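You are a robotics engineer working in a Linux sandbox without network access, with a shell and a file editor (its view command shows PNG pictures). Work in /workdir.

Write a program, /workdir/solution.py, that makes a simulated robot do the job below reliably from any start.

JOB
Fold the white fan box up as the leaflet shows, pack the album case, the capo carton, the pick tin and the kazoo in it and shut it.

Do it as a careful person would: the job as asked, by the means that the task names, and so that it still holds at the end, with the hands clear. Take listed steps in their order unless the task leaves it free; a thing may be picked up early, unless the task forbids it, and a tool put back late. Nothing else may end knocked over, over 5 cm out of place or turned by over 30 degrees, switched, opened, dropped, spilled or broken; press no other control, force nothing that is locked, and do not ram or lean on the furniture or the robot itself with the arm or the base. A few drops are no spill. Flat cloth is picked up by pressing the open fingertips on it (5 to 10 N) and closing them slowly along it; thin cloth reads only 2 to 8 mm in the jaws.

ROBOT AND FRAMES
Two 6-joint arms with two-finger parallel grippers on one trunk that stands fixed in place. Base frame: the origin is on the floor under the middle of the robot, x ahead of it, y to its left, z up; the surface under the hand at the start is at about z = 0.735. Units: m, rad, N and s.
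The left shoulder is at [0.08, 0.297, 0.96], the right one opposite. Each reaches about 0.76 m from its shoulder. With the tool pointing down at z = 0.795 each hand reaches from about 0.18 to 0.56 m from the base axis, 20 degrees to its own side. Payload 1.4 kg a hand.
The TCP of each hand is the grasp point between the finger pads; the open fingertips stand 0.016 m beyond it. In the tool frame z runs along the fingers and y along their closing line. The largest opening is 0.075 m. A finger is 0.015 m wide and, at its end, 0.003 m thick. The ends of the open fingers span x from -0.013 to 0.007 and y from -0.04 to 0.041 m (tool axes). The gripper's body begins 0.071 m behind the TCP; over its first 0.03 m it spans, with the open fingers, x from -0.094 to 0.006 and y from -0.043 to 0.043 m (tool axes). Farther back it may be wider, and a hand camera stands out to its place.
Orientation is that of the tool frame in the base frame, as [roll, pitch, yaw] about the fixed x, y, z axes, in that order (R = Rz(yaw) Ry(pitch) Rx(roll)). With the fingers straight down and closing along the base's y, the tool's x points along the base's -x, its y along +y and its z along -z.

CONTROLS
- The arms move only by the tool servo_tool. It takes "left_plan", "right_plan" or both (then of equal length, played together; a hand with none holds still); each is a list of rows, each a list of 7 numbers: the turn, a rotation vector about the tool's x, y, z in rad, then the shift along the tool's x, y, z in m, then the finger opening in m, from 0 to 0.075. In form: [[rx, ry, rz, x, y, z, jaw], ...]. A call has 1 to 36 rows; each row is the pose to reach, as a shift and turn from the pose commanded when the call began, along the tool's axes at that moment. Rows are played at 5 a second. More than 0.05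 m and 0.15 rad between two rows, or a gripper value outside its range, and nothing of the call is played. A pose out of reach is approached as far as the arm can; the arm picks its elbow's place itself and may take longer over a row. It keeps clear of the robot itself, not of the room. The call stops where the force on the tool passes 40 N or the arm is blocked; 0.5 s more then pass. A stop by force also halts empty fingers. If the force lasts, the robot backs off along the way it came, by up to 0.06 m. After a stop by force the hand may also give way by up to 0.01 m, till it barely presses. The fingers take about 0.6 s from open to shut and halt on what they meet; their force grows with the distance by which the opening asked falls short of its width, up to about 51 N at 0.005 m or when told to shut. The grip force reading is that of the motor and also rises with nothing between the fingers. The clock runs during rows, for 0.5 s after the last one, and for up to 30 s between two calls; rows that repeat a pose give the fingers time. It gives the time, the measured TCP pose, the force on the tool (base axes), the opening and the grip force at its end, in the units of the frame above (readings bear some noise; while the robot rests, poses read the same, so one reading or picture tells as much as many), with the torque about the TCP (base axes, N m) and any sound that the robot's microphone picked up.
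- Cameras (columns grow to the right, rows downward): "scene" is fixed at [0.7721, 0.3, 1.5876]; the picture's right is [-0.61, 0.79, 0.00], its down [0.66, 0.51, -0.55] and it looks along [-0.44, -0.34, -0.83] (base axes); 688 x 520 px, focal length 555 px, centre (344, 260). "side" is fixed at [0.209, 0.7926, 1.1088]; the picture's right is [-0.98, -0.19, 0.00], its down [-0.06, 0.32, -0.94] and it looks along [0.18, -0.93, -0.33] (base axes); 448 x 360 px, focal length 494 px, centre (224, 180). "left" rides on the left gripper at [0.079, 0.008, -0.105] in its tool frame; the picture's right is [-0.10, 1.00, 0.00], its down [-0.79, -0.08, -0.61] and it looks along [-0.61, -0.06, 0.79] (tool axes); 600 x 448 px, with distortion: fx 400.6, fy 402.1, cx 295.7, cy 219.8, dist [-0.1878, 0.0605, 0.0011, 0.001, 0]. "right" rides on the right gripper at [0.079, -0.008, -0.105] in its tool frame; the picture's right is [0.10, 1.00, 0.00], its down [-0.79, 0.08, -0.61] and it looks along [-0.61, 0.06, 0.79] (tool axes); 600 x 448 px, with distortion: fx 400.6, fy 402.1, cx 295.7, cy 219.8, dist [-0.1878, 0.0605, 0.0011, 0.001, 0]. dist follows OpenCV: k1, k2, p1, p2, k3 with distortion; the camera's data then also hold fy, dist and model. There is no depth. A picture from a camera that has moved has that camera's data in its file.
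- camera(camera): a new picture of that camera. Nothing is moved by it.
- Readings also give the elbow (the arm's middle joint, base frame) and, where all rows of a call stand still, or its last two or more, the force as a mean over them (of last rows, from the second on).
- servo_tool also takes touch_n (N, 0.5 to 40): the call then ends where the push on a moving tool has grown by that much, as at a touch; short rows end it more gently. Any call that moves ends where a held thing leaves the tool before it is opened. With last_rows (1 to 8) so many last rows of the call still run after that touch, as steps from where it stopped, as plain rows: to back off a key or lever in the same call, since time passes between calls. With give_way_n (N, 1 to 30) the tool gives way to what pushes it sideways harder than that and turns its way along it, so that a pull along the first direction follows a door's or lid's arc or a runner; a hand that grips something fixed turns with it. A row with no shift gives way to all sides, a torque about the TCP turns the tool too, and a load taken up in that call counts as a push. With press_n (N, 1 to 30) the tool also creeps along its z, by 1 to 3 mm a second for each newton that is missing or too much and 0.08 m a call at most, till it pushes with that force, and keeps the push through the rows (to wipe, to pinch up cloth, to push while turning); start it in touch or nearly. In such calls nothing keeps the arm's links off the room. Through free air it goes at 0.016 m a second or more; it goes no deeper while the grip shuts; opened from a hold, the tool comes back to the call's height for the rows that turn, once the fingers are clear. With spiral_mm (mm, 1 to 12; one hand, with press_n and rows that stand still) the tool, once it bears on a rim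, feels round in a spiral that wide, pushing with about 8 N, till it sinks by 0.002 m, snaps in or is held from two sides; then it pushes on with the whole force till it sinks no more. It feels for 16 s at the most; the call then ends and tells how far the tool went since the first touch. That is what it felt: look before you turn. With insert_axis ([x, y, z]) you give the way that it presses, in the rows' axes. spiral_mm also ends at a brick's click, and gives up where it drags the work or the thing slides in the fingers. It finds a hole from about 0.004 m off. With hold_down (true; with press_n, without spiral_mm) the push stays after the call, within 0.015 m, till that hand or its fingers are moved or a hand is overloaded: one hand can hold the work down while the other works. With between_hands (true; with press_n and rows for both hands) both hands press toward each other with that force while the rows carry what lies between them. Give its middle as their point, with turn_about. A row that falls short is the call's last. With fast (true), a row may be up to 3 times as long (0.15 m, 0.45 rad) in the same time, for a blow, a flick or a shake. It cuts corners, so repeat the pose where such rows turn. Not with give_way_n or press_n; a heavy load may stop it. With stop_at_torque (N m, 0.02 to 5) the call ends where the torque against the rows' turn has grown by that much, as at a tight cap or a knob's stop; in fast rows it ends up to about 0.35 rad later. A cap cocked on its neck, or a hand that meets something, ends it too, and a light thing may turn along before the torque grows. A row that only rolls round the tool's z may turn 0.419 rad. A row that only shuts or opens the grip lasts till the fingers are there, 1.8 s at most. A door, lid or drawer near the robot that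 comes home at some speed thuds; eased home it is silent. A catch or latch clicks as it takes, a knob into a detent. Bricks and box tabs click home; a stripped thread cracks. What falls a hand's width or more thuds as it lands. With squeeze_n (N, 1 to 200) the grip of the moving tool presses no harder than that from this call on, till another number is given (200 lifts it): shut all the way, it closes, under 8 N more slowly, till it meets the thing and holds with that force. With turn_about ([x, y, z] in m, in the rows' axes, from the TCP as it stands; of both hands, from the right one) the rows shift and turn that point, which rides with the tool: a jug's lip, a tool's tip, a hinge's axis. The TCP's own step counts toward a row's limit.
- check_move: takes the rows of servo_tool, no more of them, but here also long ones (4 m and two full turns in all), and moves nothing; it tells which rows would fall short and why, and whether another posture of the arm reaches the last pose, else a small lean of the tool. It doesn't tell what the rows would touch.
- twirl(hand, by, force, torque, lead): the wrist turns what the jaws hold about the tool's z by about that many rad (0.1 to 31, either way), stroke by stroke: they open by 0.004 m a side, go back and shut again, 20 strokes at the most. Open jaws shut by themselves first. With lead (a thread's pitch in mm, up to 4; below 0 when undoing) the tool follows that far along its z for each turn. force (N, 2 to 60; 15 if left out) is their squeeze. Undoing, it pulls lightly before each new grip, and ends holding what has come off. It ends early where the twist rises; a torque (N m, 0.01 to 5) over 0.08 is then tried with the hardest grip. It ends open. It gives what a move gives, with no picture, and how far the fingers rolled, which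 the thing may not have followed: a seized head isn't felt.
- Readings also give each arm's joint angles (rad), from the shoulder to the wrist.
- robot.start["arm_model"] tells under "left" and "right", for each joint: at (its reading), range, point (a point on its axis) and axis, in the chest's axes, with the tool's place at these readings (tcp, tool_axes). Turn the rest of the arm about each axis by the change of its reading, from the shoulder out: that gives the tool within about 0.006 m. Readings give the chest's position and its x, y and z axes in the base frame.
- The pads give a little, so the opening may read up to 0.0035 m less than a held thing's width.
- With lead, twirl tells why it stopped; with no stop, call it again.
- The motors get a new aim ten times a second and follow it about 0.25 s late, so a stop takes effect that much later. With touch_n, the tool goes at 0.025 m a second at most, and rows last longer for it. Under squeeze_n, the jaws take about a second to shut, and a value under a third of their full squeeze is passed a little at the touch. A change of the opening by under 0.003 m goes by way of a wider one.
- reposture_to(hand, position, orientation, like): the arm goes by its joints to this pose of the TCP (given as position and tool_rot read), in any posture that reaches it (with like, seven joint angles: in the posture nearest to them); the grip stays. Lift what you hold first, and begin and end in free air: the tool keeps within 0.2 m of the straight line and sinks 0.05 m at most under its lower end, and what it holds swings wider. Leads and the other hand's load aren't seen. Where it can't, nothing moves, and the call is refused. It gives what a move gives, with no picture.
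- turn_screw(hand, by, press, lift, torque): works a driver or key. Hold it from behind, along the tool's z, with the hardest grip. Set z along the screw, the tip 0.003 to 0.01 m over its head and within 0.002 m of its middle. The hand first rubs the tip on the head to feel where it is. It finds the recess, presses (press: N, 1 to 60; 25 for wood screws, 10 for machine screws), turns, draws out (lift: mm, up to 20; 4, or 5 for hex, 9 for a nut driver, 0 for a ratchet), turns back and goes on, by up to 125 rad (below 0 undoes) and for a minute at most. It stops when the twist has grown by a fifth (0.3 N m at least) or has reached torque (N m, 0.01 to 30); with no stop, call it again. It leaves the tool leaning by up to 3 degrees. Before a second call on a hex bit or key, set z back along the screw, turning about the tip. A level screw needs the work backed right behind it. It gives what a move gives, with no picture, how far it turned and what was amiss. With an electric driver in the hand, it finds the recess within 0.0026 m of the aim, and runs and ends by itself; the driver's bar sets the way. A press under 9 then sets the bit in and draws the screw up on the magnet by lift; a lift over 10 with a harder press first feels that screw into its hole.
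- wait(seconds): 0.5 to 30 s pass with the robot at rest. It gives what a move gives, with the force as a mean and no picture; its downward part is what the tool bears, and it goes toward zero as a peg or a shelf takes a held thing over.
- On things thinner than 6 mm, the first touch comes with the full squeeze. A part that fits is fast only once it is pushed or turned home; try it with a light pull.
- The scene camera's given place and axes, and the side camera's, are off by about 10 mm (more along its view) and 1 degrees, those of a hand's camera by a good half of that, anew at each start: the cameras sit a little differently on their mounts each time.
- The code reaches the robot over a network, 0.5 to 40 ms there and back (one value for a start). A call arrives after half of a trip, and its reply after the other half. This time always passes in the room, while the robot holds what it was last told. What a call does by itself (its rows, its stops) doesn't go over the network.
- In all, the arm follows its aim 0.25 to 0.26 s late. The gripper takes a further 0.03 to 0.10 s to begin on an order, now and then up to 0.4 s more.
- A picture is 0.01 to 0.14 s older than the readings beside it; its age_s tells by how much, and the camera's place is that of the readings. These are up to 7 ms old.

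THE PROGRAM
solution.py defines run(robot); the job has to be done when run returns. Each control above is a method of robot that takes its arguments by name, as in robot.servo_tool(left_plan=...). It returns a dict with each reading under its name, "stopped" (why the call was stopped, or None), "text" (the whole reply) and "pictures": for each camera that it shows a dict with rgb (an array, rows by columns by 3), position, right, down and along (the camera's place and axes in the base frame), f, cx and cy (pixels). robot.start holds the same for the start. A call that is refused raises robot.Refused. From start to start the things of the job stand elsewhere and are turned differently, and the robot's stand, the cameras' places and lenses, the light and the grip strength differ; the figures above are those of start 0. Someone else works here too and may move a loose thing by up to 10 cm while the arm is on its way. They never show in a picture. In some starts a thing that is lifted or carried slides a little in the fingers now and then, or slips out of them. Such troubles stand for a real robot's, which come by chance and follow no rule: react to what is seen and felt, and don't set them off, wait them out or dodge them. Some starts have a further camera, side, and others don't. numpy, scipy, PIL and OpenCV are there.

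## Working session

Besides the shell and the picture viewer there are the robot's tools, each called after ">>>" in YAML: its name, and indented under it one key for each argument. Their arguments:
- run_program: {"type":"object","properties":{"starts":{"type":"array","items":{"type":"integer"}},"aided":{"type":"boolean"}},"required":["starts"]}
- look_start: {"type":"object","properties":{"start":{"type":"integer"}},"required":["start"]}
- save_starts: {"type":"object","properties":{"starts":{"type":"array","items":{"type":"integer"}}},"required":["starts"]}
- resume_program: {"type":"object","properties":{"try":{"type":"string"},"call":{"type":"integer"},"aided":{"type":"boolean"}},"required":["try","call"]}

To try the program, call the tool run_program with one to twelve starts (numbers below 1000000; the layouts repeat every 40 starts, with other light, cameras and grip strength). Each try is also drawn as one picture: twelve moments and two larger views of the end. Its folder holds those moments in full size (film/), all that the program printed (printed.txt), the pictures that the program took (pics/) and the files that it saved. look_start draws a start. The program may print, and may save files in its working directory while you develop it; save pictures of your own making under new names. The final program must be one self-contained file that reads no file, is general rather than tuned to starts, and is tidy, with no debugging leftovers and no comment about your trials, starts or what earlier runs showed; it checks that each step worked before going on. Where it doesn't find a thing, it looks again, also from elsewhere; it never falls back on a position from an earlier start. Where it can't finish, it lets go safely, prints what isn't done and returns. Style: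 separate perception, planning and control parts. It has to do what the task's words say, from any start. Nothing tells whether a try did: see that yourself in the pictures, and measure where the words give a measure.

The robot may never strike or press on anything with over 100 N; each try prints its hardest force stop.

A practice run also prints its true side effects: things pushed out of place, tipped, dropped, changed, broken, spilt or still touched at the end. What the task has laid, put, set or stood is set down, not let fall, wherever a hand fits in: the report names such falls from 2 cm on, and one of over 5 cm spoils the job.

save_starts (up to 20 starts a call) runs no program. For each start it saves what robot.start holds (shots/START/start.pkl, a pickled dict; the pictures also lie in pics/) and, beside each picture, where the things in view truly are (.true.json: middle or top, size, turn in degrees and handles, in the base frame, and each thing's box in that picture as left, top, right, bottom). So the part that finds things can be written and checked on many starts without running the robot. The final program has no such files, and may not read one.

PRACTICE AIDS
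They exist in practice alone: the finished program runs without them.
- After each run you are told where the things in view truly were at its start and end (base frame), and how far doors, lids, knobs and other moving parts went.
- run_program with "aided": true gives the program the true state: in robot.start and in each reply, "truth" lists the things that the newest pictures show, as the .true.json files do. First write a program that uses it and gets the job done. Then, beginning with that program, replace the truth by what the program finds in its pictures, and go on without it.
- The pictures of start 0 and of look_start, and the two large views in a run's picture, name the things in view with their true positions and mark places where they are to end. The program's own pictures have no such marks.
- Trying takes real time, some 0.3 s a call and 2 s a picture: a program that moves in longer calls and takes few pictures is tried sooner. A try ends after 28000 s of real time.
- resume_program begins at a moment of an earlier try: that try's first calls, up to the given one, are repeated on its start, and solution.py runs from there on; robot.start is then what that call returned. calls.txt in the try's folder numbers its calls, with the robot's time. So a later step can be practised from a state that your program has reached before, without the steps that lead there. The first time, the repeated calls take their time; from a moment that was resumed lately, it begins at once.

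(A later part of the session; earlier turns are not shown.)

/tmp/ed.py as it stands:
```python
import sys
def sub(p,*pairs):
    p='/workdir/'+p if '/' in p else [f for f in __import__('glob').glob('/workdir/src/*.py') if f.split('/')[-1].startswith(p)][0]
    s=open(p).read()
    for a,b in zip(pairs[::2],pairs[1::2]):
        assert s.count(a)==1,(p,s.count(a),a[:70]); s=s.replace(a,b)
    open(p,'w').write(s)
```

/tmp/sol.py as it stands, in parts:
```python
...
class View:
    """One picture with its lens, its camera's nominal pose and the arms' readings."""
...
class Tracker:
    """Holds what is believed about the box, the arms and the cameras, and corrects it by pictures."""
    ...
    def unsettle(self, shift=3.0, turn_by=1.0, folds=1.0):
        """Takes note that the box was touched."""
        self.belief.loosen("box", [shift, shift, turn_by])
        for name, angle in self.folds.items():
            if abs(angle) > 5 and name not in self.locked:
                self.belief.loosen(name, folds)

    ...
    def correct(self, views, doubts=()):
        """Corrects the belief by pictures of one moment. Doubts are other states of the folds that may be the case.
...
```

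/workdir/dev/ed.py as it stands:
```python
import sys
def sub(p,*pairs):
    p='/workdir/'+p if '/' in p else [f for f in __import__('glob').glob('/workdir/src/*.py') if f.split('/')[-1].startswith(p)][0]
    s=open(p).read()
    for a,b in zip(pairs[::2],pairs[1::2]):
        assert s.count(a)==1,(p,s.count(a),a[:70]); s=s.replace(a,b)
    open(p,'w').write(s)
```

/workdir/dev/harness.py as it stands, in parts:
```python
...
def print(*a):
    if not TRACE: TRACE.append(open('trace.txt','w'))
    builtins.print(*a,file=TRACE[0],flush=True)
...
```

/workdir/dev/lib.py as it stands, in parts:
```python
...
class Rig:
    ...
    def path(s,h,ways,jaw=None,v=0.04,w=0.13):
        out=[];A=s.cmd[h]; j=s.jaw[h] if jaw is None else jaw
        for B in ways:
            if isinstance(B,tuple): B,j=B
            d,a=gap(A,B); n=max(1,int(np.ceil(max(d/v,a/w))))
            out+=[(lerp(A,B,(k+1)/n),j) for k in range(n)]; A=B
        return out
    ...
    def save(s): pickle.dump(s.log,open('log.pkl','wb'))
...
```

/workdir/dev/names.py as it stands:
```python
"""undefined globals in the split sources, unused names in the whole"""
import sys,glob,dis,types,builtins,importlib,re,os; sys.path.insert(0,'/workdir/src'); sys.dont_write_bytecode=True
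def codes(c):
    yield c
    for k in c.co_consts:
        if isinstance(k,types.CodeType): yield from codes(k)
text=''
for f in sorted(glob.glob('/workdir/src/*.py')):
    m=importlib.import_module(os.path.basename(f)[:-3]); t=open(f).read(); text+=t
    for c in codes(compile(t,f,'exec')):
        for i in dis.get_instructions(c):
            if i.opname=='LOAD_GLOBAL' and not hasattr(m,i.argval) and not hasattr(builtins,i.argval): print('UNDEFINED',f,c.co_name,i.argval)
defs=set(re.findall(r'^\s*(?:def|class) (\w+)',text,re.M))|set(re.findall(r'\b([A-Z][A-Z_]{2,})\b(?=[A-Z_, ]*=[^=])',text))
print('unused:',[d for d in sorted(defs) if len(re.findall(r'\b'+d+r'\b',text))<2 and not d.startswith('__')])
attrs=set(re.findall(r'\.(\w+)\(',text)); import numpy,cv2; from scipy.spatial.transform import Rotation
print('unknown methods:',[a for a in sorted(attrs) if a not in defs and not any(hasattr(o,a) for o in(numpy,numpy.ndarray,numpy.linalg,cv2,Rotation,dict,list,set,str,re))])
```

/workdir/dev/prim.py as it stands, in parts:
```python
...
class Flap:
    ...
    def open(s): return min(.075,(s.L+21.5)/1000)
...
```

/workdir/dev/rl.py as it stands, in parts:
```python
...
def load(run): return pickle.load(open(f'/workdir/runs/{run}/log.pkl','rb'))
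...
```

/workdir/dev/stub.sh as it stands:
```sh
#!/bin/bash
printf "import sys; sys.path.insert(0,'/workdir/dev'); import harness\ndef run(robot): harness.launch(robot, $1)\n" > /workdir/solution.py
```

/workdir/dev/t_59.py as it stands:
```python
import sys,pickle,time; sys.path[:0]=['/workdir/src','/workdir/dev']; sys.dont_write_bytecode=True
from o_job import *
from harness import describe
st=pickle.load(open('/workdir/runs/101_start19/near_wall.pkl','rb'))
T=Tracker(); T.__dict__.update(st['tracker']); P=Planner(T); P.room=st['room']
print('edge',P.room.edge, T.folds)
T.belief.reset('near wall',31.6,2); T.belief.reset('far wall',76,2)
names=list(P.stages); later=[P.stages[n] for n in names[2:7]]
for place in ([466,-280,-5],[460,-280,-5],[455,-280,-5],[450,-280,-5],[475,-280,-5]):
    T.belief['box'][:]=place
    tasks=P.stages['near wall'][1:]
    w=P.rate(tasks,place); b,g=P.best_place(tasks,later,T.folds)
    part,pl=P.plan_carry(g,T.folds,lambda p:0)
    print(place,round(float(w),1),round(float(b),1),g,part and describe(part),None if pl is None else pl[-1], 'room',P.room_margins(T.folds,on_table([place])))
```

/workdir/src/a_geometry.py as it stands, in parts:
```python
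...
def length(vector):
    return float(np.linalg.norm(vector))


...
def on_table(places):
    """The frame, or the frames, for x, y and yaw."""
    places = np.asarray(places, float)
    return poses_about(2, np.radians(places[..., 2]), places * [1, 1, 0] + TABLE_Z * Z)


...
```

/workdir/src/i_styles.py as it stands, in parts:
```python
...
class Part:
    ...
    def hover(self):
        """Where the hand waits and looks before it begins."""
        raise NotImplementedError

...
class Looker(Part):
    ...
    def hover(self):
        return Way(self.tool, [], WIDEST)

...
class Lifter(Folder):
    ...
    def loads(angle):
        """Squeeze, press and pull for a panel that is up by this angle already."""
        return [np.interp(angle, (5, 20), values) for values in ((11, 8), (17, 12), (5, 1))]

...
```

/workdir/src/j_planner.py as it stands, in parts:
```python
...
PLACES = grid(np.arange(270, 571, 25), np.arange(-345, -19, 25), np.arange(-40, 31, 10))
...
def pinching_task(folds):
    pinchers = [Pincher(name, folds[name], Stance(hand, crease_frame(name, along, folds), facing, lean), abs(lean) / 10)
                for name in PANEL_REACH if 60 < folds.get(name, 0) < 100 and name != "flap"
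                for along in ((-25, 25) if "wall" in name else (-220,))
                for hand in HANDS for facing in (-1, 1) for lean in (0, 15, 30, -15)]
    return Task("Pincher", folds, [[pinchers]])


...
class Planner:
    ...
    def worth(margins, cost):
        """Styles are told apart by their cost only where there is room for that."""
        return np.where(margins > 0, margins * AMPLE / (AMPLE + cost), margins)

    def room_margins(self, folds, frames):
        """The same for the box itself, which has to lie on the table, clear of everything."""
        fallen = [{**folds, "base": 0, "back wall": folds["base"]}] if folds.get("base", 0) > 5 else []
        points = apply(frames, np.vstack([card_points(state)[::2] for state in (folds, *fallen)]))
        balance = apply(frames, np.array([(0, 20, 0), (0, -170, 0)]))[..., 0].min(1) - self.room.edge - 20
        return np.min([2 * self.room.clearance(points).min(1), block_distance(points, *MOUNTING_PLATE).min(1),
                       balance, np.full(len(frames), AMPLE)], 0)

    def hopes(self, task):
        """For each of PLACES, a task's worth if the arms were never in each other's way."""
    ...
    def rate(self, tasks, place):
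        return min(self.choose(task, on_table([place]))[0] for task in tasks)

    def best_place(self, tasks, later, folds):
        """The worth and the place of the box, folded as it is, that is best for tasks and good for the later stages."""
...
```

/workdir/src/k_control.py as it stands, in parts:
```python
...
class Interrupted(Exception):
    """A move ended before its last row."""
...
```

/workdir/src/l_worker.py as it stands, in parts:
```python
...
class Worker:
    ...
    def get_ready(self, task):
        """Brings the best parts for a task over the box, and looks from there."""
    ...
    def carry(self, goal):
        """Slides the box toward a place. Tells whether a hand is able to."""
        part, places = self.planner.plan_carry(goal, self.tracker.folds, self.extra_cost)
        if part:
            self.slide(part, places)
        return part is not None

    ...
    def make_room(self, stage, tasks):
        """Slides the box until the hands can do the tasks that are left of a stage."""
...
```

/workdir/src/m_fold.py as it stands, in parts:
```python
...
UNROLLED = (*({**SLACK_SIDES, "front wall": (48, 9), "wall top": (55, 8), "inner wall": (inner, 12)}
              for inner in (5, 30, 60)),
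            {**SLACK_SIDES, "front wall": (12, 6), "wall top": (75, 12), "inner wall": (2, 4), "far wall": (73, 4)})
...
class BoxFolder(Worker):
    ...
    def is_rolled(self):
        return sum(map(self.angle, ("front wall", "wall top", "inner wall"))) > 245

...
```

```bash
cd /workdir; python - <<'E'
import json,numpy as np,glob
from PIL import Image, ImageDraw
j=json.load(open('runs/106_start40/pics/242_scene.json')); print({k:j[k] for k in j if k!='rgb'})
def bp(px,py,z=0.737):
    d=np.array(j['along'])+np.array(j['right'])*(px-j['cx'])/j['f']+np.array(j['down'])*(py-j['cy'])/j['f']; p=np.array(j['position']); return (p+d*(z-p[2])/d[2]).round(3)
# flap's outer corners in the crop
for px,py in ((543-420+180,333+80),(640-420+180,331+80)): print(bp(px,py))
fs=[f for f in sorted(glob.glob('runs/106_start40/pics/*.png')) if 150<=int(f.split('/')[-1][:3])<=232]
print([f.split('/')[-1][:-4] for f in fs])
fs=fs[-16:]
W=Image.new('RGB',(400*4,299*4))
for i,f in enumerate(fs):
    m=Image.open(f).resize((400,299)); ImageDraw.Draw(m).text((5,5),f.split('/')[-1],fill='yellow'); W.paste(m,(400*(i%4),299*(i//4)))
W.save('/tmp/a.png')
E
```

```text
{'position': [0.1531, -0.7145, 1.3971], 'right': [0.9024, -0.4309, 0.0], 'down': [-0.2782, -0.5826, -0.7637], 'along': [0.3291, 0.6892, -0.6456], 'f': 512.3, 'cx': 344.0, 'cy': 260.0, 'age_s': 0.074}
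[ 0.284 -0.299  0.737]
[ 0.415 -0.358  0.737]
['153_right', '154_left', '158_left', '159_right', '168_left', '169_right', '173_right', '177_right', '180_left', '181_right', '185_left', '193_left', '194_right', '197_left', '198_right', '201_left', '215_left', '216_right', '221_left', '222_right', '230_scene', '231_right']
```

View /tmp/a.png

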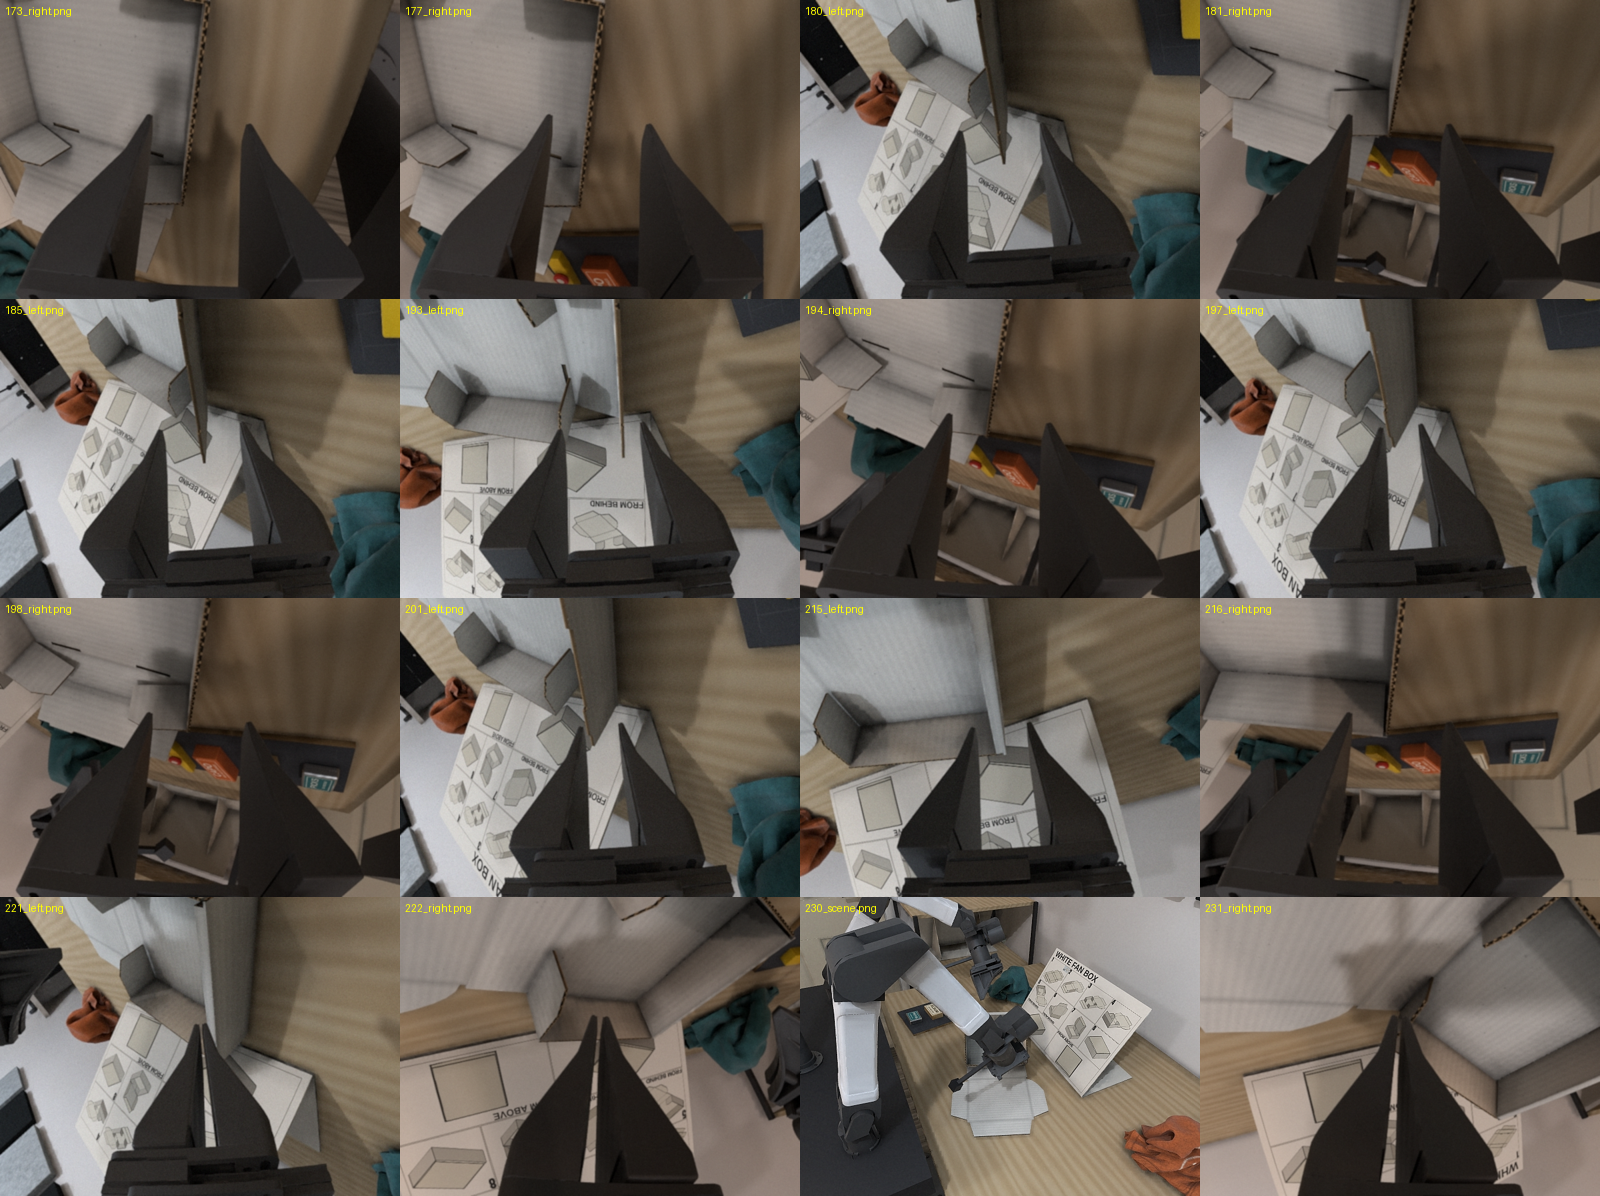

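```bash
cd /workdir; PYTHONPATH=dev:$PYTHONPATH python - <<'E'
from ed import sub
sub('j_','''    def best_place(self, tasks, later, folds):
        """The worth and the place of the box, folded as it is, that is best for tasks and good for the later stages."""
        worths = np.min([self.room_margins(folds, on_table(PLACES))] + [self.hopes(task) for task in tasks], 0)
        if not pinching_task(folds).teams[0][0]:
            turns = np.abs(PLACES[:, 2] - self.tracker.belief["box"][2])
            worths[turns > turns.min() + 1] = -np.inf
        gains, lasting = -0.005 * np.linalg.norm((PLACES - self.tracker.belief["box"]) * [1, 1, 4], axis=1), worths
''','''    def best_place(self, tasks, later, folds, by_dragging):
        """The worth and the place of the box, folded as it is, that is best for tasks and good for the later stages."""
        worths = np.min([self.room_margins(folds, on_table(PLACES))] + [self.hopes(task) for task in tasks], 0)
        steps = PLACES - self.tracker.belief["box"]
        if by_dragging:
            turns = np.abs(steps[:, 2])
            worths[(turns > turns.min() + 1) | (np.hypot(*steps[:, :2].T) <= LEAST_DRAG)] = -np.inf
        gains, lasting = -0.005 * np.linalg.norm(steps * [1, 1, 4], axis=1), worths
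''',
'''length(step) > (8 if task is pinching[0] else 14)''','''length(step) > (LEAST_CARRY if task is pinching[0] else LEAST_DRAG)''',
'''LOW_CARRY, HIGH_CARRY = 45.0''','''LEAST_CARRY, LEAST_DRAG = 8.0, 14.0    # the shortest ways that a pinched and a dragged box can be moved by
LOW_CARRY, HIGH_CARRY = 45.0''')
sub('l_','''            best, goal = self.planner.best_place(tasks, later, self.tracker.folds)
            if worth > max(best - 3, 1) or not self.carry(goal):
                return
''','''            for by_dragging in (False, True)[not pinching_task(self.tracker.folds).teams[0][0]:]:
                best, goal = self.planner.best_place(tasks, later, self.tracker.folds, by_dragging)
                if worth > max(best - 3, 1) or goal is None:
                    return
                if self.carry(goal):
                    break
            else:
                return
''')
sub('m_','''    def reseat_tabs(self, tasks):
        seater, = self.get_ready(tasks[1])
        self.tracker.unsettle(6, 2)
''','''    def get_over_roll(self, task):
        """Gets ready for a task at the rolled wall, which may spring open at any time until its tabs hold it."""
        self.doubts = UNROLLED
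        part, = self.get_ready(task)
        if not self.is_rolled():
            raise Interrupted("the inner wall has sprung open")
        return part

    def reseat_tabs(self, tasks):
        seater = self.get_over_roll(tasks[1])
        self.tracker.unsettle(6, 2)
''','''        presser, = self.get_ready(tasks[2])
''','''        presser = self.get_over_roll(tasks[2])
''','''            self.make_room(stage, tasks)
            (self.reseat_tabs if self.is_rolled() else self.roll_inner_wall)(tasks)
''','''            if not self.is_rolled() or self.planner.rate(tasks[1:], self.tracker.belief["box"]) < 0:
                self.make_room(stage, tasks)
            (self.reseat_tabs if self.is_rolled() else self.roll_inner_wall)(tasks)
''')
E
grep -n "def assuming" -A14 src/*.py; grep -n "best_place" dev/dry2.py dev/harness.py; sed -i 's/b,g=P.best_place(tasks,later,T.folds)/b,g=P.best_place(tasks,later,T.folds,True)/' dev/t_59.py; python dev/t_59.py | tail -5
```

```text
src/e_vision.py:268:    def assuming(self, parts):
src/e_vision.py-269-        """A copy with other values and spreads for some parts, given by name."""
src/e_vision.py-270-        twin = self.copy()
src/e_vision.py-271-        for name, (value, spread) in parts.items():
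src/e_vision.py-272-            twin.reset(name, value, spread)
src/e_vision.py-273-        return twin
src/e_vision.py-274-
src/e_vision.py-275-    def root(self):
src/e_vision.py-276-        return np.linalg.cholesky(self.covariance + 1e-12 * np.eye(len(self.mean)))
src/e_vision.py-277-
src/e_vision.py-278-    def updated(self, slopes, residuals, precisions):
src/e_vision.py-279-        """The belief after measurements that are linear in the deviation from the mean."""
src/e_vision.py-280-        root = self.root()
src/e_vision.py-281-        gains = slopes @ root
src/e_vision.py-282-        shrunk = np.linalg.inv(np.eye(len(root)) + gains.T @ (gains * precisions[:, None]))
[466, -280, -5] -22.7 19.1 [ 420. -270.  -10.] Presser-r(y-90 0 0) [ 420. -270.   -5.] room [25.]
[460, -280, -5] -16.3 19.1 [ 420. -270.  -10.] Presser-r(y-90 0 0) [ 420. -270.   -5.] room [25.]
[455, -280, -5] -11.2 19.1 [ 420. -270.  -10.] Presser-r(y-90 0 0) [ 420. -270.   -5.] room [25.]
[450, -280, -5] -6.4 19.1 [ 420. -270.  -10.] Presser-r(y-90 0 0) [ 420. -270.   -5.] room [25.]
[475, -280, -5] -33.2 19.1 [ 420. -270.  -10.] Presser-r(y-90 0 0) [ 420. -270.   -5.] room [25.]
```

```bash
cd /workdir; PYTHONPATH=dev:$PYTHONPATH python - <<'E'
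from ed import sub
sub('l_','''            if worth > 9 - 2 * attempt:
                return
            for by_dragging in (False, True)[not pinching_task(self.tracker.folds).teams[0][0]:]:
                best, goal = self.planner.best_place(tasks, later, self.tracker.folds, by_dragging)
                if worth > max(best - 3, 1) or goal is None:
                    return
                if self.carry(goal):
                    break
            else:
                return
''','''            if worth > 9 - 2 * attempt or not self.improve_place(tasks, later, worth):
                return

    def improve_place(self, tasks, later, worth):
        """Slides the box toward a place of more worth. Tells whether there was one that a hand could go for."""
        can_be_pinched = bool(pinching_task(self.tracker.folds).teams[0][0])
        for by_dragging in (False, True) if can_be_pinched else (True,):
            best, goal = self.planner.best_place(tasks, later, self.tracker.folds, by_dragging)
            if worth > max(best - 3, 1) or goal is None:
                break
            if self.carry(goal):
                return True
        return False
''','''            if worth < 0:
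                break
            self.hover(parts)
''','''            if worth < -self.leeway:
                self.leeway = min(self.leeway + 5, 10)
                break
            self.hover(parts)
''','''                if distance < 15 and angle < 5:
                    return parts
''','''                if distance < 15 and angle < 5:
                    self.leeway *= worth < 0
                    return parts
''','''        self.failed = []      # parts that didn't do what they should
''','''        self.failed = []      # parts that didn't do what they should
        self.leeway = 0       # mm of the safety margins that may be given up, as the box can't be placed better
''')
E
cat > dev/t_roll.py <<'E'
import sys,pickle,glob,cv2; sys.path[:0]=['/workdir/src','/workdir/dev']; sys.dont_write_bytecode=True
from o_job import *
for run in ('102_start12','104_start23','104_start24','104_start29','104_start35','104_start18'):
    L=pickle.load(open(f'/workdir/runs/{run}/log.pkl','rb'))
    ns=[c['n'] for c in L['calls'] if c['name']=='camera' and c['at'] and c['at'][0].startswith(('press_tabs','reseat'))]
    for lk in L['looks']:
        if lk['n'] in ns and 'good' not in lk:
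            T=Tracker(); T.__dict__.update(pickle.loads(lk['tracker']))
            views=[]
            for cam,(pic,rd) in lk['views']:
                pic=dict(pic,rgb=cv2.imdecode(pic['rgb'],1)); views.append(View(cam,pic,rd))
            ok=T.correct(views,UNROLLED); f=T.folds
            print(run,lk['n'],ok,[round(f[n]) for n in('front wall','wall top','inner wall')],[round(lk['truth'][1][n]) for n in('front wall','wall top','inner wall')])
E
python dev/t_roll.py
```

```text
102_start12 218 True [90, 76, 103] [90, 80, 99]
104_start23 218 True [90, 77, 102] [90, 79, 100]
104_start24 224 True [90, 74, 103] [90, 80, 99]
104_start29 223 True [90, 75, 103] [90, 79, 100]
104_start35 215 True [91, 77, 102] [90, 80, 100]
```

```bash
cd /workdir; python dev/names.py; awk 'length>120' src/*.py | head; dev/stub.sh "patience=4, calls=900"
```

```text
unused: ['run']
unknown methods: ['camera', 'default_rng', 'group', 'product', 'reposture_to', 'servo_tool', 'standard_normal']
```

>>> run_program:
  starts: [40,77,59,81,83,85,86,87,89,91,93,107]
  aided: true

```text
start 40: the program ran to its end; ended at 1123 s after 467 calls; force stops 0; side effects: none; picture: runs/107_start40/film.png
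truly, at the start (base frame, m): white fan box middle [0.335, -0.064, 0.736], turned -172.0 degrees; album case middle [0.357, 0.255, 0.754], turned -84.0 degrees; white fan box inside top [0.335, -0.066, 0.738], turned -172.0 degrees; capo carton middle [0.432, 0.265, 0.755], turned -81.0 degrees; pick tin middle [0.279, 0.245, 0.753], turned -87.0 degrees; kazoo middle [0.501, 0.274, 0.756], turned -86.0 degrees; goods board middle [0.39, 0.259, 0.739], turned -82.0 degrees; white fan box right side middle [0.218, -0.081, 0.736], turned to 0.0 degrees (shut 90.0, open 0.0); white fan box right front ear middle [0.203, 0.026, 0.736], turned to -0.0 degrees (shut 90.0, open 0.0); white fan box front wall middle [0.32, 0.043, 0.736], turned to -0.0 degrees (shut 90.0, open 0.0); white fan box wall top middle [0.316, 0.073, 0.736], turned to -0.0 degrees (shut 90.0, open 0.0); white fan box right back ear middle [0.233, -0.187, 0.736], turned to 0.0 degrees (shut 90.0, open 0.0); white fan box back wall middle [0.35, -0.171, 0.736], turned to -0.0 degrees (shut 90.0, open 0.0); white fan box inner wall middle [0.312, 0.102, 0.736], turned to 0.0 degrees (shut 90.0, open 0.0); white fan box left side middle [0.452, -0.048, 0.736], turned to 0.0 degrees (shut 90.0, open 0.0); white fan box left front ear middle [0.437, 0.059, 0.736], turned to -0.0 degrees (shut 90.0, open 0.0)
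truly, at the end (base frame, m): white fan box middle [0.528, 0.161, 0.743], turned 170.0 degrees; album case middle [0.478, 0.131, 0.753], turned -101.0 degrees; white fan box inside top [0.528, 0.159, 0.745], turned 170.0 degrees; capo carton middle [0.509, 0.186, 0.758], turned -11.0 degrees; pick tin middle [0.529, 0.111, 0.751], turned -96.0 degrees; kazoo middle [0.585, 0.135, 0.755], turned -101.0 degrees; goods board middle [0.39, 0.259, 0.739], turned -82.0 degrees; white fan box right side middle [0.438, 0.175, 0.772], turned to 89.8 degrees (shut 90.0, open 0.0); white fan box wall top middle [0.542, 0.234, 0.801], turned to 94.4 degrees (shut 90.0, open 0.0); white fan box front wall middle [0.543, 0.239, 0.775], turned to 89.5 degrees (shut 90.0, open 0.0); white fan box inner wall middle [0.541, 0.232, 0.774], turned to 84.8 degrees (shut 90.0, open 0.0); white fan box right lid wing middle [0.422, 0.042, 0.856], turned to 91.5 degrees (shut 90.0, open 0.0); white fan box right back ear middle [0.454, 0.092, 0.766], turned to 87.7 degrees (shut 90.0, open 0.0)
truly, parts that move: white fan box right side turns from 90 (shut) to 0 (open) degrees: 0 at the start, 0 to 129.9 on the way, 89.8 at the end; white fan box right front ear turns from 90 (shut) to 0 (open) degrees: -0 at the start, -0 to 142.5 on the way, 89.6 at the end; white fan box front wall turns from 90 (shut) to 0 (open) degrees: -0 at the start, -1 to 90.8 on the way, 89.5 at the end; white fan box wall top turns from 90 (shut) to 0 (open) degrees: -0 at the start, -0.1 to 108 on the way, 94.4 at the end; white fan box right back ear turns from 90 (shut) to 0 (open) degrees: 0 at the start, -0.3 to 149 on the way, 87.7 at the end; white fan box back wall turns from 90 (shut) to 0 (open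) degrees: -0 at the start, -0.2 to 90.5 on the way, 45.1 at the end; white fan box inner wall turns from 90 (shut) to 0 (open) degrees: 0 at the start, -0.1 to 99.5 on the way, 84.8 at the end; white fan box left side turns from 90 (shut) to 0 (open) degrees: 0 at the start, 0 to 131.7 on the way, 89.8 at the end
EXC Unfinished("the box can't be found") ['step:75', 'insist:31', 'look:161', 'find_box:181']

start 77: the program ran to its end; ended at 1163 s after 483 calls; force stops 1, the hardest at 40 N; side effects: none; picture: runs/107_start77/film.png
truly, at the start (base frame, m): white fan box middle [0.423, -0.205, 0.736], turned -163.0 degrees; album case middle [0.406, 0.17, 0.754], turned -91.0 degrees; white fan box inside top [0.423, -0.207, 0.738], turned -163.0 degrees; capo carton middle [0.482, 0.17, 0.755], turned -88.0 degrees; pick tin middle [0.328, 0.17, 0.753], turned -95.0 degrees; kazoo middle [0.552, 0.17, 0.756], turned -94.0 degrees; goods board middle [0.44, 0.17, 0.739], turned -90.0 degrees; white fan box right front ear middle [0.279, -0.136, 0.736], turned to -0.0 degrees (shut 90.0, open 0.0); white fan box right side middle [0.309, -0.239, 0.736], turned to 0.0 degrees (shut 90.0, open 0.0); white fan box front wall middle [0.392, -0.102, 0.736], turned to -0.0 degrees (shut 90.0, open 0.0); white fan box wall top middle [0.383, -0.073, 0.736], turned to -0.0 degrees (shut 90.0, open 0.0); white fan box inner wall middle [0.375, -0.045, 0.736], turned to -0.0 degrees (shut 90.0, open 0.0); white fan box right back ear middle [0.34, -0.342, 0.736], turned to 0.0 degrees (shut 90.0, open 0.0); white fan box left front ear middle [0.505, -0.069, 0.736], turned to -0.0 degrees (shut 90.0, open 0.0); white fan box back wall middle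 [0.453, -0.309, 0.736], turned to -0.0 degrees (shut 90.0, open 0.0); white fan box left side middle [0.536, -0.172, 0.736], turned to 0.0 degrees (shut 90.0, open 0.0)
truly, at the end (base frame, m): white fan box middle [0.392, -0.145, 0.736], turned -177.0 degrees; album case middle [0.349, -0.183, 0.748], turned -91.0 degrees; white fan box inside top [0.392, -0.147, 0.738], turned -177.0 degrees; capo carton middle [0.371, -0.118, 0.749], turned 4.0 degrees; pick tin middle [0.41, -0.189, 0.747], turned -86.0 degrees; kazoo middle [0.448, -0.156, 0.75], turned -83.0 degrees; white fan box right back ear middle [0.333, -0.227, 0.763], turned to 89.5 degrees (shut 90.0, open 0.0); white fan box back wall middle [0.396, -0.228, 0.763], turned to 87.6 degrees (shut 90.0, open 0.0); white fan box right lid wing middle [0.305, -0.153, 0.769], turned to 89.8 degrees (shut 90.0, open 0.0); white fan box lid middle [0.392, -0.153, 0.789], turned to 92.4 degrees (shut 90.0, open 0.0); white fan box right side middle [0.3, -0.149, 0.763], turned to 89.5 degrees (shut 90.0, open 0.0); white fan box left back ear middle [0.458, -0.221, 0.763], turned to 89.5 degrees (shut 90.0, open 0.0); white fan box left lid wing middle [0.478, -0.145, 0.769], turned to 92.3 degrees (shut 90.0, open 0.0); white fan box right front ear middle [0.326, -0.07, 0.763], turned to 89.6 degrees (shut 90.0, open 0.0); white fan box wall top middle [0.388, -0.067, 0.79], turned to 82.7 degrees (shut 90.0, open 0.0); white fan box left side middle [0.484, -0.141, 0.763], turned to 89.5 degrees (shut 90.0, open 0.0)
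truly, parts that move: white fan box right front ear turns from 90 (shut) to 0 (open) degrees: -0 at the start, -1.3 to 141.5 on the way, 89.6 at the end; white fan box right side turns from 90 (shut) to 0 (open) degrees: 0 at the start, 0 to 129.4 on the way, 89.5 at the end; white fan box front wall turns from 90 (shut) to 0 (open) degrees: -0 at the start, -1.2 to 90.5 on the way, 89.5 at the end; white fan box wall top turns from 90 (shut) to 0 (open) degrees: -0 at the start, -0.1 to 105.3 on the way, 82.7 at the end; white fan box inner wall turns from 90 (shut) to 0 (open) degrees: -0 at the start, -0.1 to 99.6 on the way, 96.5 at the end; white fan box right back ear turns from 90 (shut) to 0 (open) degrees: 0 at the start, -1.3 to 147.2 on the way, 89.5 at the end; white fan box left front ear turns from 90 (shut) to 0 (open) degrees: -0 at the start, -0.1 to 138.4 on the way, 89.6 at the end; white fan box back wall turns from 90 (shut) to 0 (open) degrees: -0 at the start, -0.3 to 90.5 on the way, 87.6 at the end

start 59: the program ran to its end; ended at 671 s after 294 calls; force stops 0; side effects: none; picture: runs/107_start59/film.png
truly, at the start (base frame, m): white fan box middle [0.471, -0.325, 0.736], turned 173.0 degrees; album case middle [0.509, 0.096, 0.754], turned -98.0 degrees; white fan box inside top [0.471, -0.327, 0.738], turned 173.0 degrees; capo carton middle [0.585, 0.087, 0.755], turned -95.0 degrees; pick tin middle [0.432, 0.106, 0.753], turned -102.0 degrees; kazoo middle [0.654, 0.078, 0.756], turned -101.0 degrees; white fan box right front ear middle [0.366, -0.205, 0.736], turned to -0.0 degrees (shut 90.0, open 0.0); white fan box right side middle [0.354, -0.311, 0.736], turned to -0.0 degrees (shut 90.0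, open 0.0); white fan box inner wall middle [0.49, -0.158, 0.736], turned to 0.0 degrees (shut 90.0, open 0.0); white fan box wall top middle [0.487, -0.188, 0.736], turned to -0.0 degrees (shut 90.0, open 0.0); white fan box front wall middle [0.483, -0.217, 0.736], turned to -0.0 degrees (shut 90.0, open 0.0); white fan box right back ear middle [0.342, -0.418, 0.736], turned to 0.0 degrees (shut 90.0, open 0.0); white fan box left front ear middle [0.601, -0.231, 0.736], turned to -0.0 degrees (shut 90.0, open 0.0); white fan box back wall middle [0.459, -0.432, 0.736], turned to -0.0 degrees (shut 90.0, open 0.0); goods board middle [0.543, 0.092, 0.739], turned -97.0 degrees; white fan box left side middle [0.588, -0.338, 0.736], turned to -0.0 degrees (shut 90.0, open 0.0)
truly, at the end (base frame, m): white fan box middle [0.428, -0.141, 0.737], turned 169.0 degrees; album case middle [0.509, 0.096, 0.754], turned -98.0 degrees; white fan box inside top [0.427, -0.142, 0.738], turned 169.0 degrees; capo carton middle [0.585, 0.087, 0.755], turned -95.0 degrees; pick tin middle [0.432, 0.106, 0.753], turned -102.0 degrees; kazoo middle [0.654, 0.078, 0.756], turned -101.0 degrees; white fan box inner wall middle [0.448, -0.039, 0.796], turned to 68.3 degrees (shut 90.0, open 0.0); white fan box wall top middle [0.452, -0.021, 0.776], turned to 27.7 degrees (shut 90.0, open 0.0); white fan box right front ear middle [0.376, -0.047, 0.769], turned to 84.1 degrees (shut 90.0, open 0.0); white fan box front wall middle [0.448, -0.041, 0.755], turned to 42.5 degrees (shut 90.0, open 0.0); white fan box left front ear middle [0.512, -0.073, 0.769], turned to 81.7 degrees (shut 90.0, open 0.0); white fan box right side middle [0.332, -0.121, 0.762], turned to 76.8 degrees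 (shut 90.0, open 0.0); white fan box left side middle [0.523, -0.16, 0.763], turned to 77.5 degrees (shut 90.0, open 0.0); white fan box right back ear middle [0.343, -0.209, 0.769], turned to 79.9 degrees (shut 90.0, open 0.0); white fan box left back ear middle [0.479, -0.234, 0.769], turned to 84.4 degrees (shut 90.0, open 0.0); white fan box back wall middle [0.406, -0.247, 0.737], turned to -0.0 degrees (shut 90.0, open 0.0)
truly, parts that move: white fan box right front ear turns from 90 (shut) to 0 (open) degrees: -0 at the start, -1.2 to 145.2 on the way, 84.1 at the end; white fan box right side turns from 90 (shut) to 0 (open) degrees: -0 at the start, -4.4 to 129.4 on the way, 76.8 at the end; white fan box inner wall turns from 90 (shut) to 0 (open) degrees: 0 at the start, 0 to 115.6 on the way, 68.3 at the end; white fan box wall top turns from 90 (shut) to 0 (open) degrees: -0 at the start, -1.3 to 104.8 on the way, 27.7 at the end; white fan box front wall turns from 90 (shut) to 0 (open) degrees: -0 at the start, -0.1 to 89.8 on the way, 42.5 at the end; white fan box right back ear turns from 90 (shut) to 0 (open) degrees: 0 at the start, -0.3 to 145.5 on the way, 79.9 at the end; white fan box left front ear turns from 90 (shut) to 0 (open) degrees: -0 at the start, -0 to 139.5 on the way, 81.7 at the end; white fan box back wall turns from 90 (shut) to 0 (open) degrees: -0 at the start, -0.6 to 11.6 on the way, -0 at the end

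start 81: the program ran to its end; ended at 1169 s after 475 calls; force stops 1, the hardest at 40 N; side effects: none; picture: runs/107_start81/film.png
truly, at the start (base frame, m): white fan box middle [0.456, -0.089, 0.736], turned -164.0 degrees; album case middle [0.408, 0.247, 0.754], turned -84.0 degrees; white fan box inside top [0.456, -0.09, 0.738], turned -164.0 degrees; capo carton middle [0.483, 0.257, 0.755], turned -81.0 degrees; pick tin middle [0.33, 0.238, 0.753], turned -87.0 degrees; kazoo middle [0.553, 0.265, 0.756], turned -87.0 degrees; white fan box right front ear middle [0.312, -0.019, 0.736], turned to -0.0 degrees (shut 90.0, open 0.0); goods board middle [0.442, 0.252, 0.739], turned -83.0 degrees; white fan box right side middle [0.342, -0.122, 0.736], turned to 0.0 degrees (shut 90.0, open 0.0); white fan box front wall middle [0.426, 0.015, 0.736], turned to -0.0 degrees (shut 90.0, open 0.0); white fan box wall top middle [0.417, 0.044, 0.736], turned to -0.0 degrees (shut 90.0, open 0.0); white fan box inner wall middle [0.409, 0.072, 0.736], turned to -0.0 degrees (shut 90.0, open 0.0); white fan box right back ear middle [0.373, -0.225, 0.736], turned to 0.0 degrees (shut 90.0, open 0.0); white fan box left front ear middle [0.539, 0.047, 0.736], turned to -0.0 degrees (shut 90.0, open 0.0); white fan box back wall middle [0.486, -0.193, 0.736], turned to -0.0 degrees (shut 90.0, open 0.0); white fan box left side middle [0.569, -0.056, 0.736], turned to 0.0 degrees (shut 90.0, open 0.0)
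truly, at the end (base frame, m): white fan box middle [0.518, 0.013, 0.736], turned 162.0 degrees; album case middle [0.463, -0.007, 0.748], turned -109.0 degrees; white fan box inside top [0.517, 0.011, 0.738], turned 162.0 degrees; capo carton middle [0.505, 0.05, 0.749], turned -18.0 degrees; pick tin middle [0.514, -0.03, 0.747], turned -103.0 degrees; kazoo middle [0.565, -0.015, 0.75], turned -106.0 degrees; goods board middle [0.442, 0.251, 0.739], turned -83.0 degrees; white fan box right front ear middle [0.483, 0.107, 0.763], turned to 89.6 degrees (shut 90.0, open 0.0); white fan box right back ear middle [0.434, -0.042, 0.763], turned to 89.5 degrees (shut 90.0, open 0.0)
truly, parts that move: white fan box right front ear turns from 90 (shut) to 0 (open) degrees: -0 at the start, -3.7 to 142.2 on the way, 89.6 at the end; white fan box right side turns from 90 (shut) to 0 (open) degrees: 0 at the start, 0 to 136.4 on the way, 89.7 at the end; white fan box front wall turns from 90 (shut) to 0 (open) degrees: -0 at the start, -1.4 to 90.5 on the way, 89.5 at the end; white fan box wall top turns from 90 (shut) to 0 (open) degrees: -0 at the start, -0.2 to 107.7 on the way, 81.7 at the end; white fan box inner wall turns from 90 (shut) to 0 (open) degrees: -0 at the start, -0.1 to 108.4 on the way, 97.4 at the end; white fan box right back ear turns from 90 (shut) to 0 (open) degrees: 0 at the start, -3.7 to 153.9 on the way, 89.5 at the end; white fan box left front ear turns from 90 (shut) to 0 (open) degrees: -0 at the start, -0 to 138.3 on the way, 89.6 at the end; white fan box back wall turns from 90 (shut) to 0 (open) degrees: -0 at the start, -0.6 to 90.5 on the way, 87.7 at the end

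start 83: the program ran to its end; ended at 994 s after 400 calls; force stops 0; side effects: none; picture: runs/107_start83/film.png
truly, at the start (base frame, m): white fan box middle [0.347, -0.075, 0.736], turned 145.0 degrees; album case middle [0.359, 0.218, 0.754], turned -88.0 degrees; white fan box inside top [0.346, -0.076, 0.738], turned 145.0 degrees; capo carton middle [0.434, 0.222, 0.755], turned -85.0 degrees; pick tin middle [0.281, 0.213, 0.753], turned -91.0 degrees; kazoo middle [0.504, 0.227, 0.756], turned -91.0 degrees; white fan box right side middle [0.251, -0.007, 0.736], turned to 0.0 degrees (shut 90.0, open 0.0); goods board middle [0.393, 0.22, 0.739], turned -87.0 degrees; white fan box right back ear middle [0.189, -0.095, 0.736], turned to 0.0 degrees (shut 90.0, open 0.0); white fan box back wall middle [0.285, -0.163, 0.736], turned to -0.0 degrees (shut 90.0, open 0.0); white fan box right front ear middle [0.313, 0.081, 0.736], turned to -0.0 degrees (shut 90.0, open 0.0); white fan box front wall middle [0.41, 0.014, 0.736], turned to -0.0 degrees (shut 90.0, open 0.0); white fan box right lid wing middle [0.136, -0.188, 0.736], turned to 0.0 degrees (shut 90.0, open 0.0); white fan box lid middle [0.226, -0.247, 0.736], turned to -0.0 degrees (shut 90.0, open 0.0); white fan box wall top middle [0.427, 0.038, 0.736], turned to -0.0 degrees (shut 90.0, open 0.0); white fan box left side middle [0.444, -0.143, 0.736], turned to -0.0 degrees (shut 90.0, open 0.0)
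truly, at the end (base frame, m): white fan box middle [0.431, -0.146, 0.736], turned 179.0 degrees; album case middle [0.384, -0.181, 0.748], turned -92.0 degrees; white fan box inside top [0.431, -0.147, 0.738], turned 179.0 degrees; capo carton middle [0.41, -0.116, 0.749], turned -1.0 degrees; pick tin middle [0.444, -0.185, 0.747], turned -88.0 degrees; kazoo middle [0.49, -0.154, 0.75], turned -90.0 degrees; white fan box right back ear middle [0.367, -0.223, 0.763], turned to 89.5 degrees (shut 90.0, open 0.0); white fan box back wall middle [0.43, -0.228, 0.763], turned to 87.7 degrees (shut 90.0, open 0.0); white fan box right lid wing middle [0.345, -0.148, 0.768], turned to 91.9 degrees (shut 90.0, open 0.0); goods board middle [0.392, 0.221, 0.739], turned -87.0 degrees; white fan box right side middle [0.34, -0.144, 0.763], turned to 89.5 degrees (shut 90.0, open 0.0); white fan box lid middle [0.431, -0.153, 0.789], turned to 93.0 degrees (shut 90.0, open 0.0); white fan box left back ear middle [0.492, -0.225, 0.763], turned to 89.5 degrees (shut 90.0, open 0.0); white fan box left lid wing middle [0.517, -0.151, 0.768], turned to 92.8 degrees (shut 90.0, open 0.0); white fan box right front ear middle [0.371, -0.066, 0.763], turned to 89.6 degrees (shut 90.0, open 0.0); white fan box wall top middle [0.433, -0.067, 0.79], turned to 80.7 degrees (shut 90.0, open 0.0)
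truly, parts that move: white fan box right side turns from 90 (shut) to 0 (open) degrees: 0 at the start, 0 to 128.3 on the way, 89.5 at the end; white fan box right back ear turns from 90 (shut) to 0 (open) degrees: 0 at the start, -0.4 to 149.6 on the way, 89.5 at the end; white fan box back wall turns from 90 (shut) to 0 (open) degrees: -0 at the start, -0.3 to 90.5 on the way, 87.7 at the end; white fan box right front ear turns from 90 (shut) to 0 (open) degrees: -0 at the start, -0 to 138.4 on the way, 89.6 at the end; white fan box front wall turns from 90 (shut) to 0 (open) degrees: -0 at the start, -0.7 to 90.5 on the way, 89.5 at the end; white fan box right lid wing turns from 90 (shut) to 0 (open) degrees: 0 at the start, -0.1 to 156 on the way, 91.9 at the end; white fan box lid turns from 90 (shut) to 0 (open) degrees: -0 at the start, -1.2 to 93 on the way, 93 at the end; white fan box wall top turns from 90 (shut) to 0 (open) degrees: -0 at the start, -0.2 to 106.5 on the way, 80.7 at the end

start 85: the program ran to its end; ended at 1018 s after 419 calls; force stops 0; side effects: none; picture: runs/107_start85/film.png
truly, at the start (base frame, m): white fan box middle [0.381, -0.148, 0.736], turned -152.0 degrees; album case middle [0.356, 0.17, 0.754], turned -91.0 degrees; white fan box inside top [0.381, -0.149, 0.738], turned -152.0 degrees; capo carton middle [0.432, 0.17, 0.755], turned -88.0 degrees; pick tin middle [0.278, 0.17, 0.753], turned -95.0 degrees; kazoo middle [0.502, 0.17, 0.756], turned -94.0 degrees; goods board middle [0.39, 0.17, 0.739], turned -90.0 degrees; white fan box right front ear middle [0.226, -0.11, 0.736], turned to -0.0 degrees (shut 90.0, open 0.0); white fan box wall top middle [0.315, -0.026, 0.736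], turned to -0.0 degrees (shut 90.0, open 0.0); white fan box front wall middle [0.329, -0.053, 0.736], turned to -0.0 degrees (shut 90.0, open 0.0); white fan box inner wall middle [0.301, -0.001, 0.736], turned to -0.0 degrees (shut 90.0, open 0.0); white fan box right side middle [0.277, -0.204, 0.736], turned to 0.0 degrees (shut 90.0, open 0.0); white fan box left front ear middle [0.433, 0.003, 0.736], turned to -0.0 degrees (shut 90.0, open 0.0); white fan box left side middle [0.484, -0.092, 0.736], turned to 0.0 degrees (shut 90.0, open 0.0); white fan box right back ear middle [0.328, -0.299, 0.736], turned to 0.0 degrees (shut 90.0, open 0.0); white fan box back wall middle [0.432, -0.243, 0.736], turned to -0.0 degrees (shut 90.0, open 0.0)
truly, at the end (base frame, m): white fan box middle [0.403, -0.101, 0.736], turned 180.0 degrees; album case middle [0.354, -0.137, 0.748], turned -92.0 degrees; white fan box inside top [0.403, -0.103, 0.738], turned 180.0 degrees; capo carton middle [0.382, -0.068, 0.749], turned 0.0 degrees; pick tin middle [0.415, -0.139, 0.747], turned -90.0 degrees; kazoo middle [0.462, -0.103, 0.75], turned -90.0 degrees; white fan box right back ear middle [0.341, -0.18, 0.763], turned to 89.6 degrees (shut 90.0, open 0.0); white fan box back wall middle [0.403, -0.183, 0.763], turned to 89.9 degrees (shut 90.0, open 0.0); goods board middle [0.39, 0.17, 0.739], turned -90.0 degrees; white fan box left back ear middle [0.466, -0.18, 0.763], turned to 89.6 degrees (shut 90.0, open 0.0); white fan box right lid wing middle [0.317, -0.104, 0.766], turned to 91.9 degrees (shut 90.0, open 0.0); white fan box right side middle [0.312, -0.101, 0.763], turned to 89.5 degrees (shut 90.0, open 0.0); white fan box lid middle [0.403, -0.106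, 0.786], turned to 92.5 degrees (shut 90.0, open 0.0); white fan box left lid wing middle [0.49, -0.104, 0.766], turned to 92.3 degrees (shut 90.0, open 0.0); white fan box left side middle [0.495, -0.101, 0.763], turned to 89.5 degrees (shut 90.0, open 0.0); white fan box wall top middle [0.404, -0.023, 0.79], turned to 80.8 degrees (shut 90.0, open 0.0)
truly, parts that move: white fan box right front ear turns from 90 (shut) to 0 (open) degrees: -0 at the start, -1.3 to 136 on the way, 89.9 at the end; white fan box wall top turns from 90 (shut) to 0 (open) degrees: -0 at the start, -0.2 to 104.1 on the way, 80.8 at the end; white fan box front wall turns from 90 (shut) to 0 (open) degrees: -0 at the start, -0.9 to 90.5 on the way, 89.5 at the end; white fan box inner wall turns from 90 (shut) to 0 (open) degrees: -0 at the start, -0.1 to 109.3 on the way, 98.4 at the end; white fan box right side turns from 90 (shut) to 0 (open) degrees: 0 at the start, 0 to 129.7 on the way, 89.5 at the end; white fan box left front ear turns from 90 (shut) to 0 (open) degrees: -0 at the start, -0.1 to 132.1 on the way, 89.6 at the end; white fan box left side turns from 90 (shut) to 0 (open) degrees: 0 at the start, 0 to 131.7 on the way, 89.5 at the end; white fan box right back ear turns from 90 (shut) to 0 (open) degrees: 0 at the start, 0 to 151.4 on the way, 89.6 at the end

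start 86: the program ran to its end; ended at 721 s after 308 calls; force stops 1, the hardest at 40 N; side effects: none; picture: runs/107_start86/film.png
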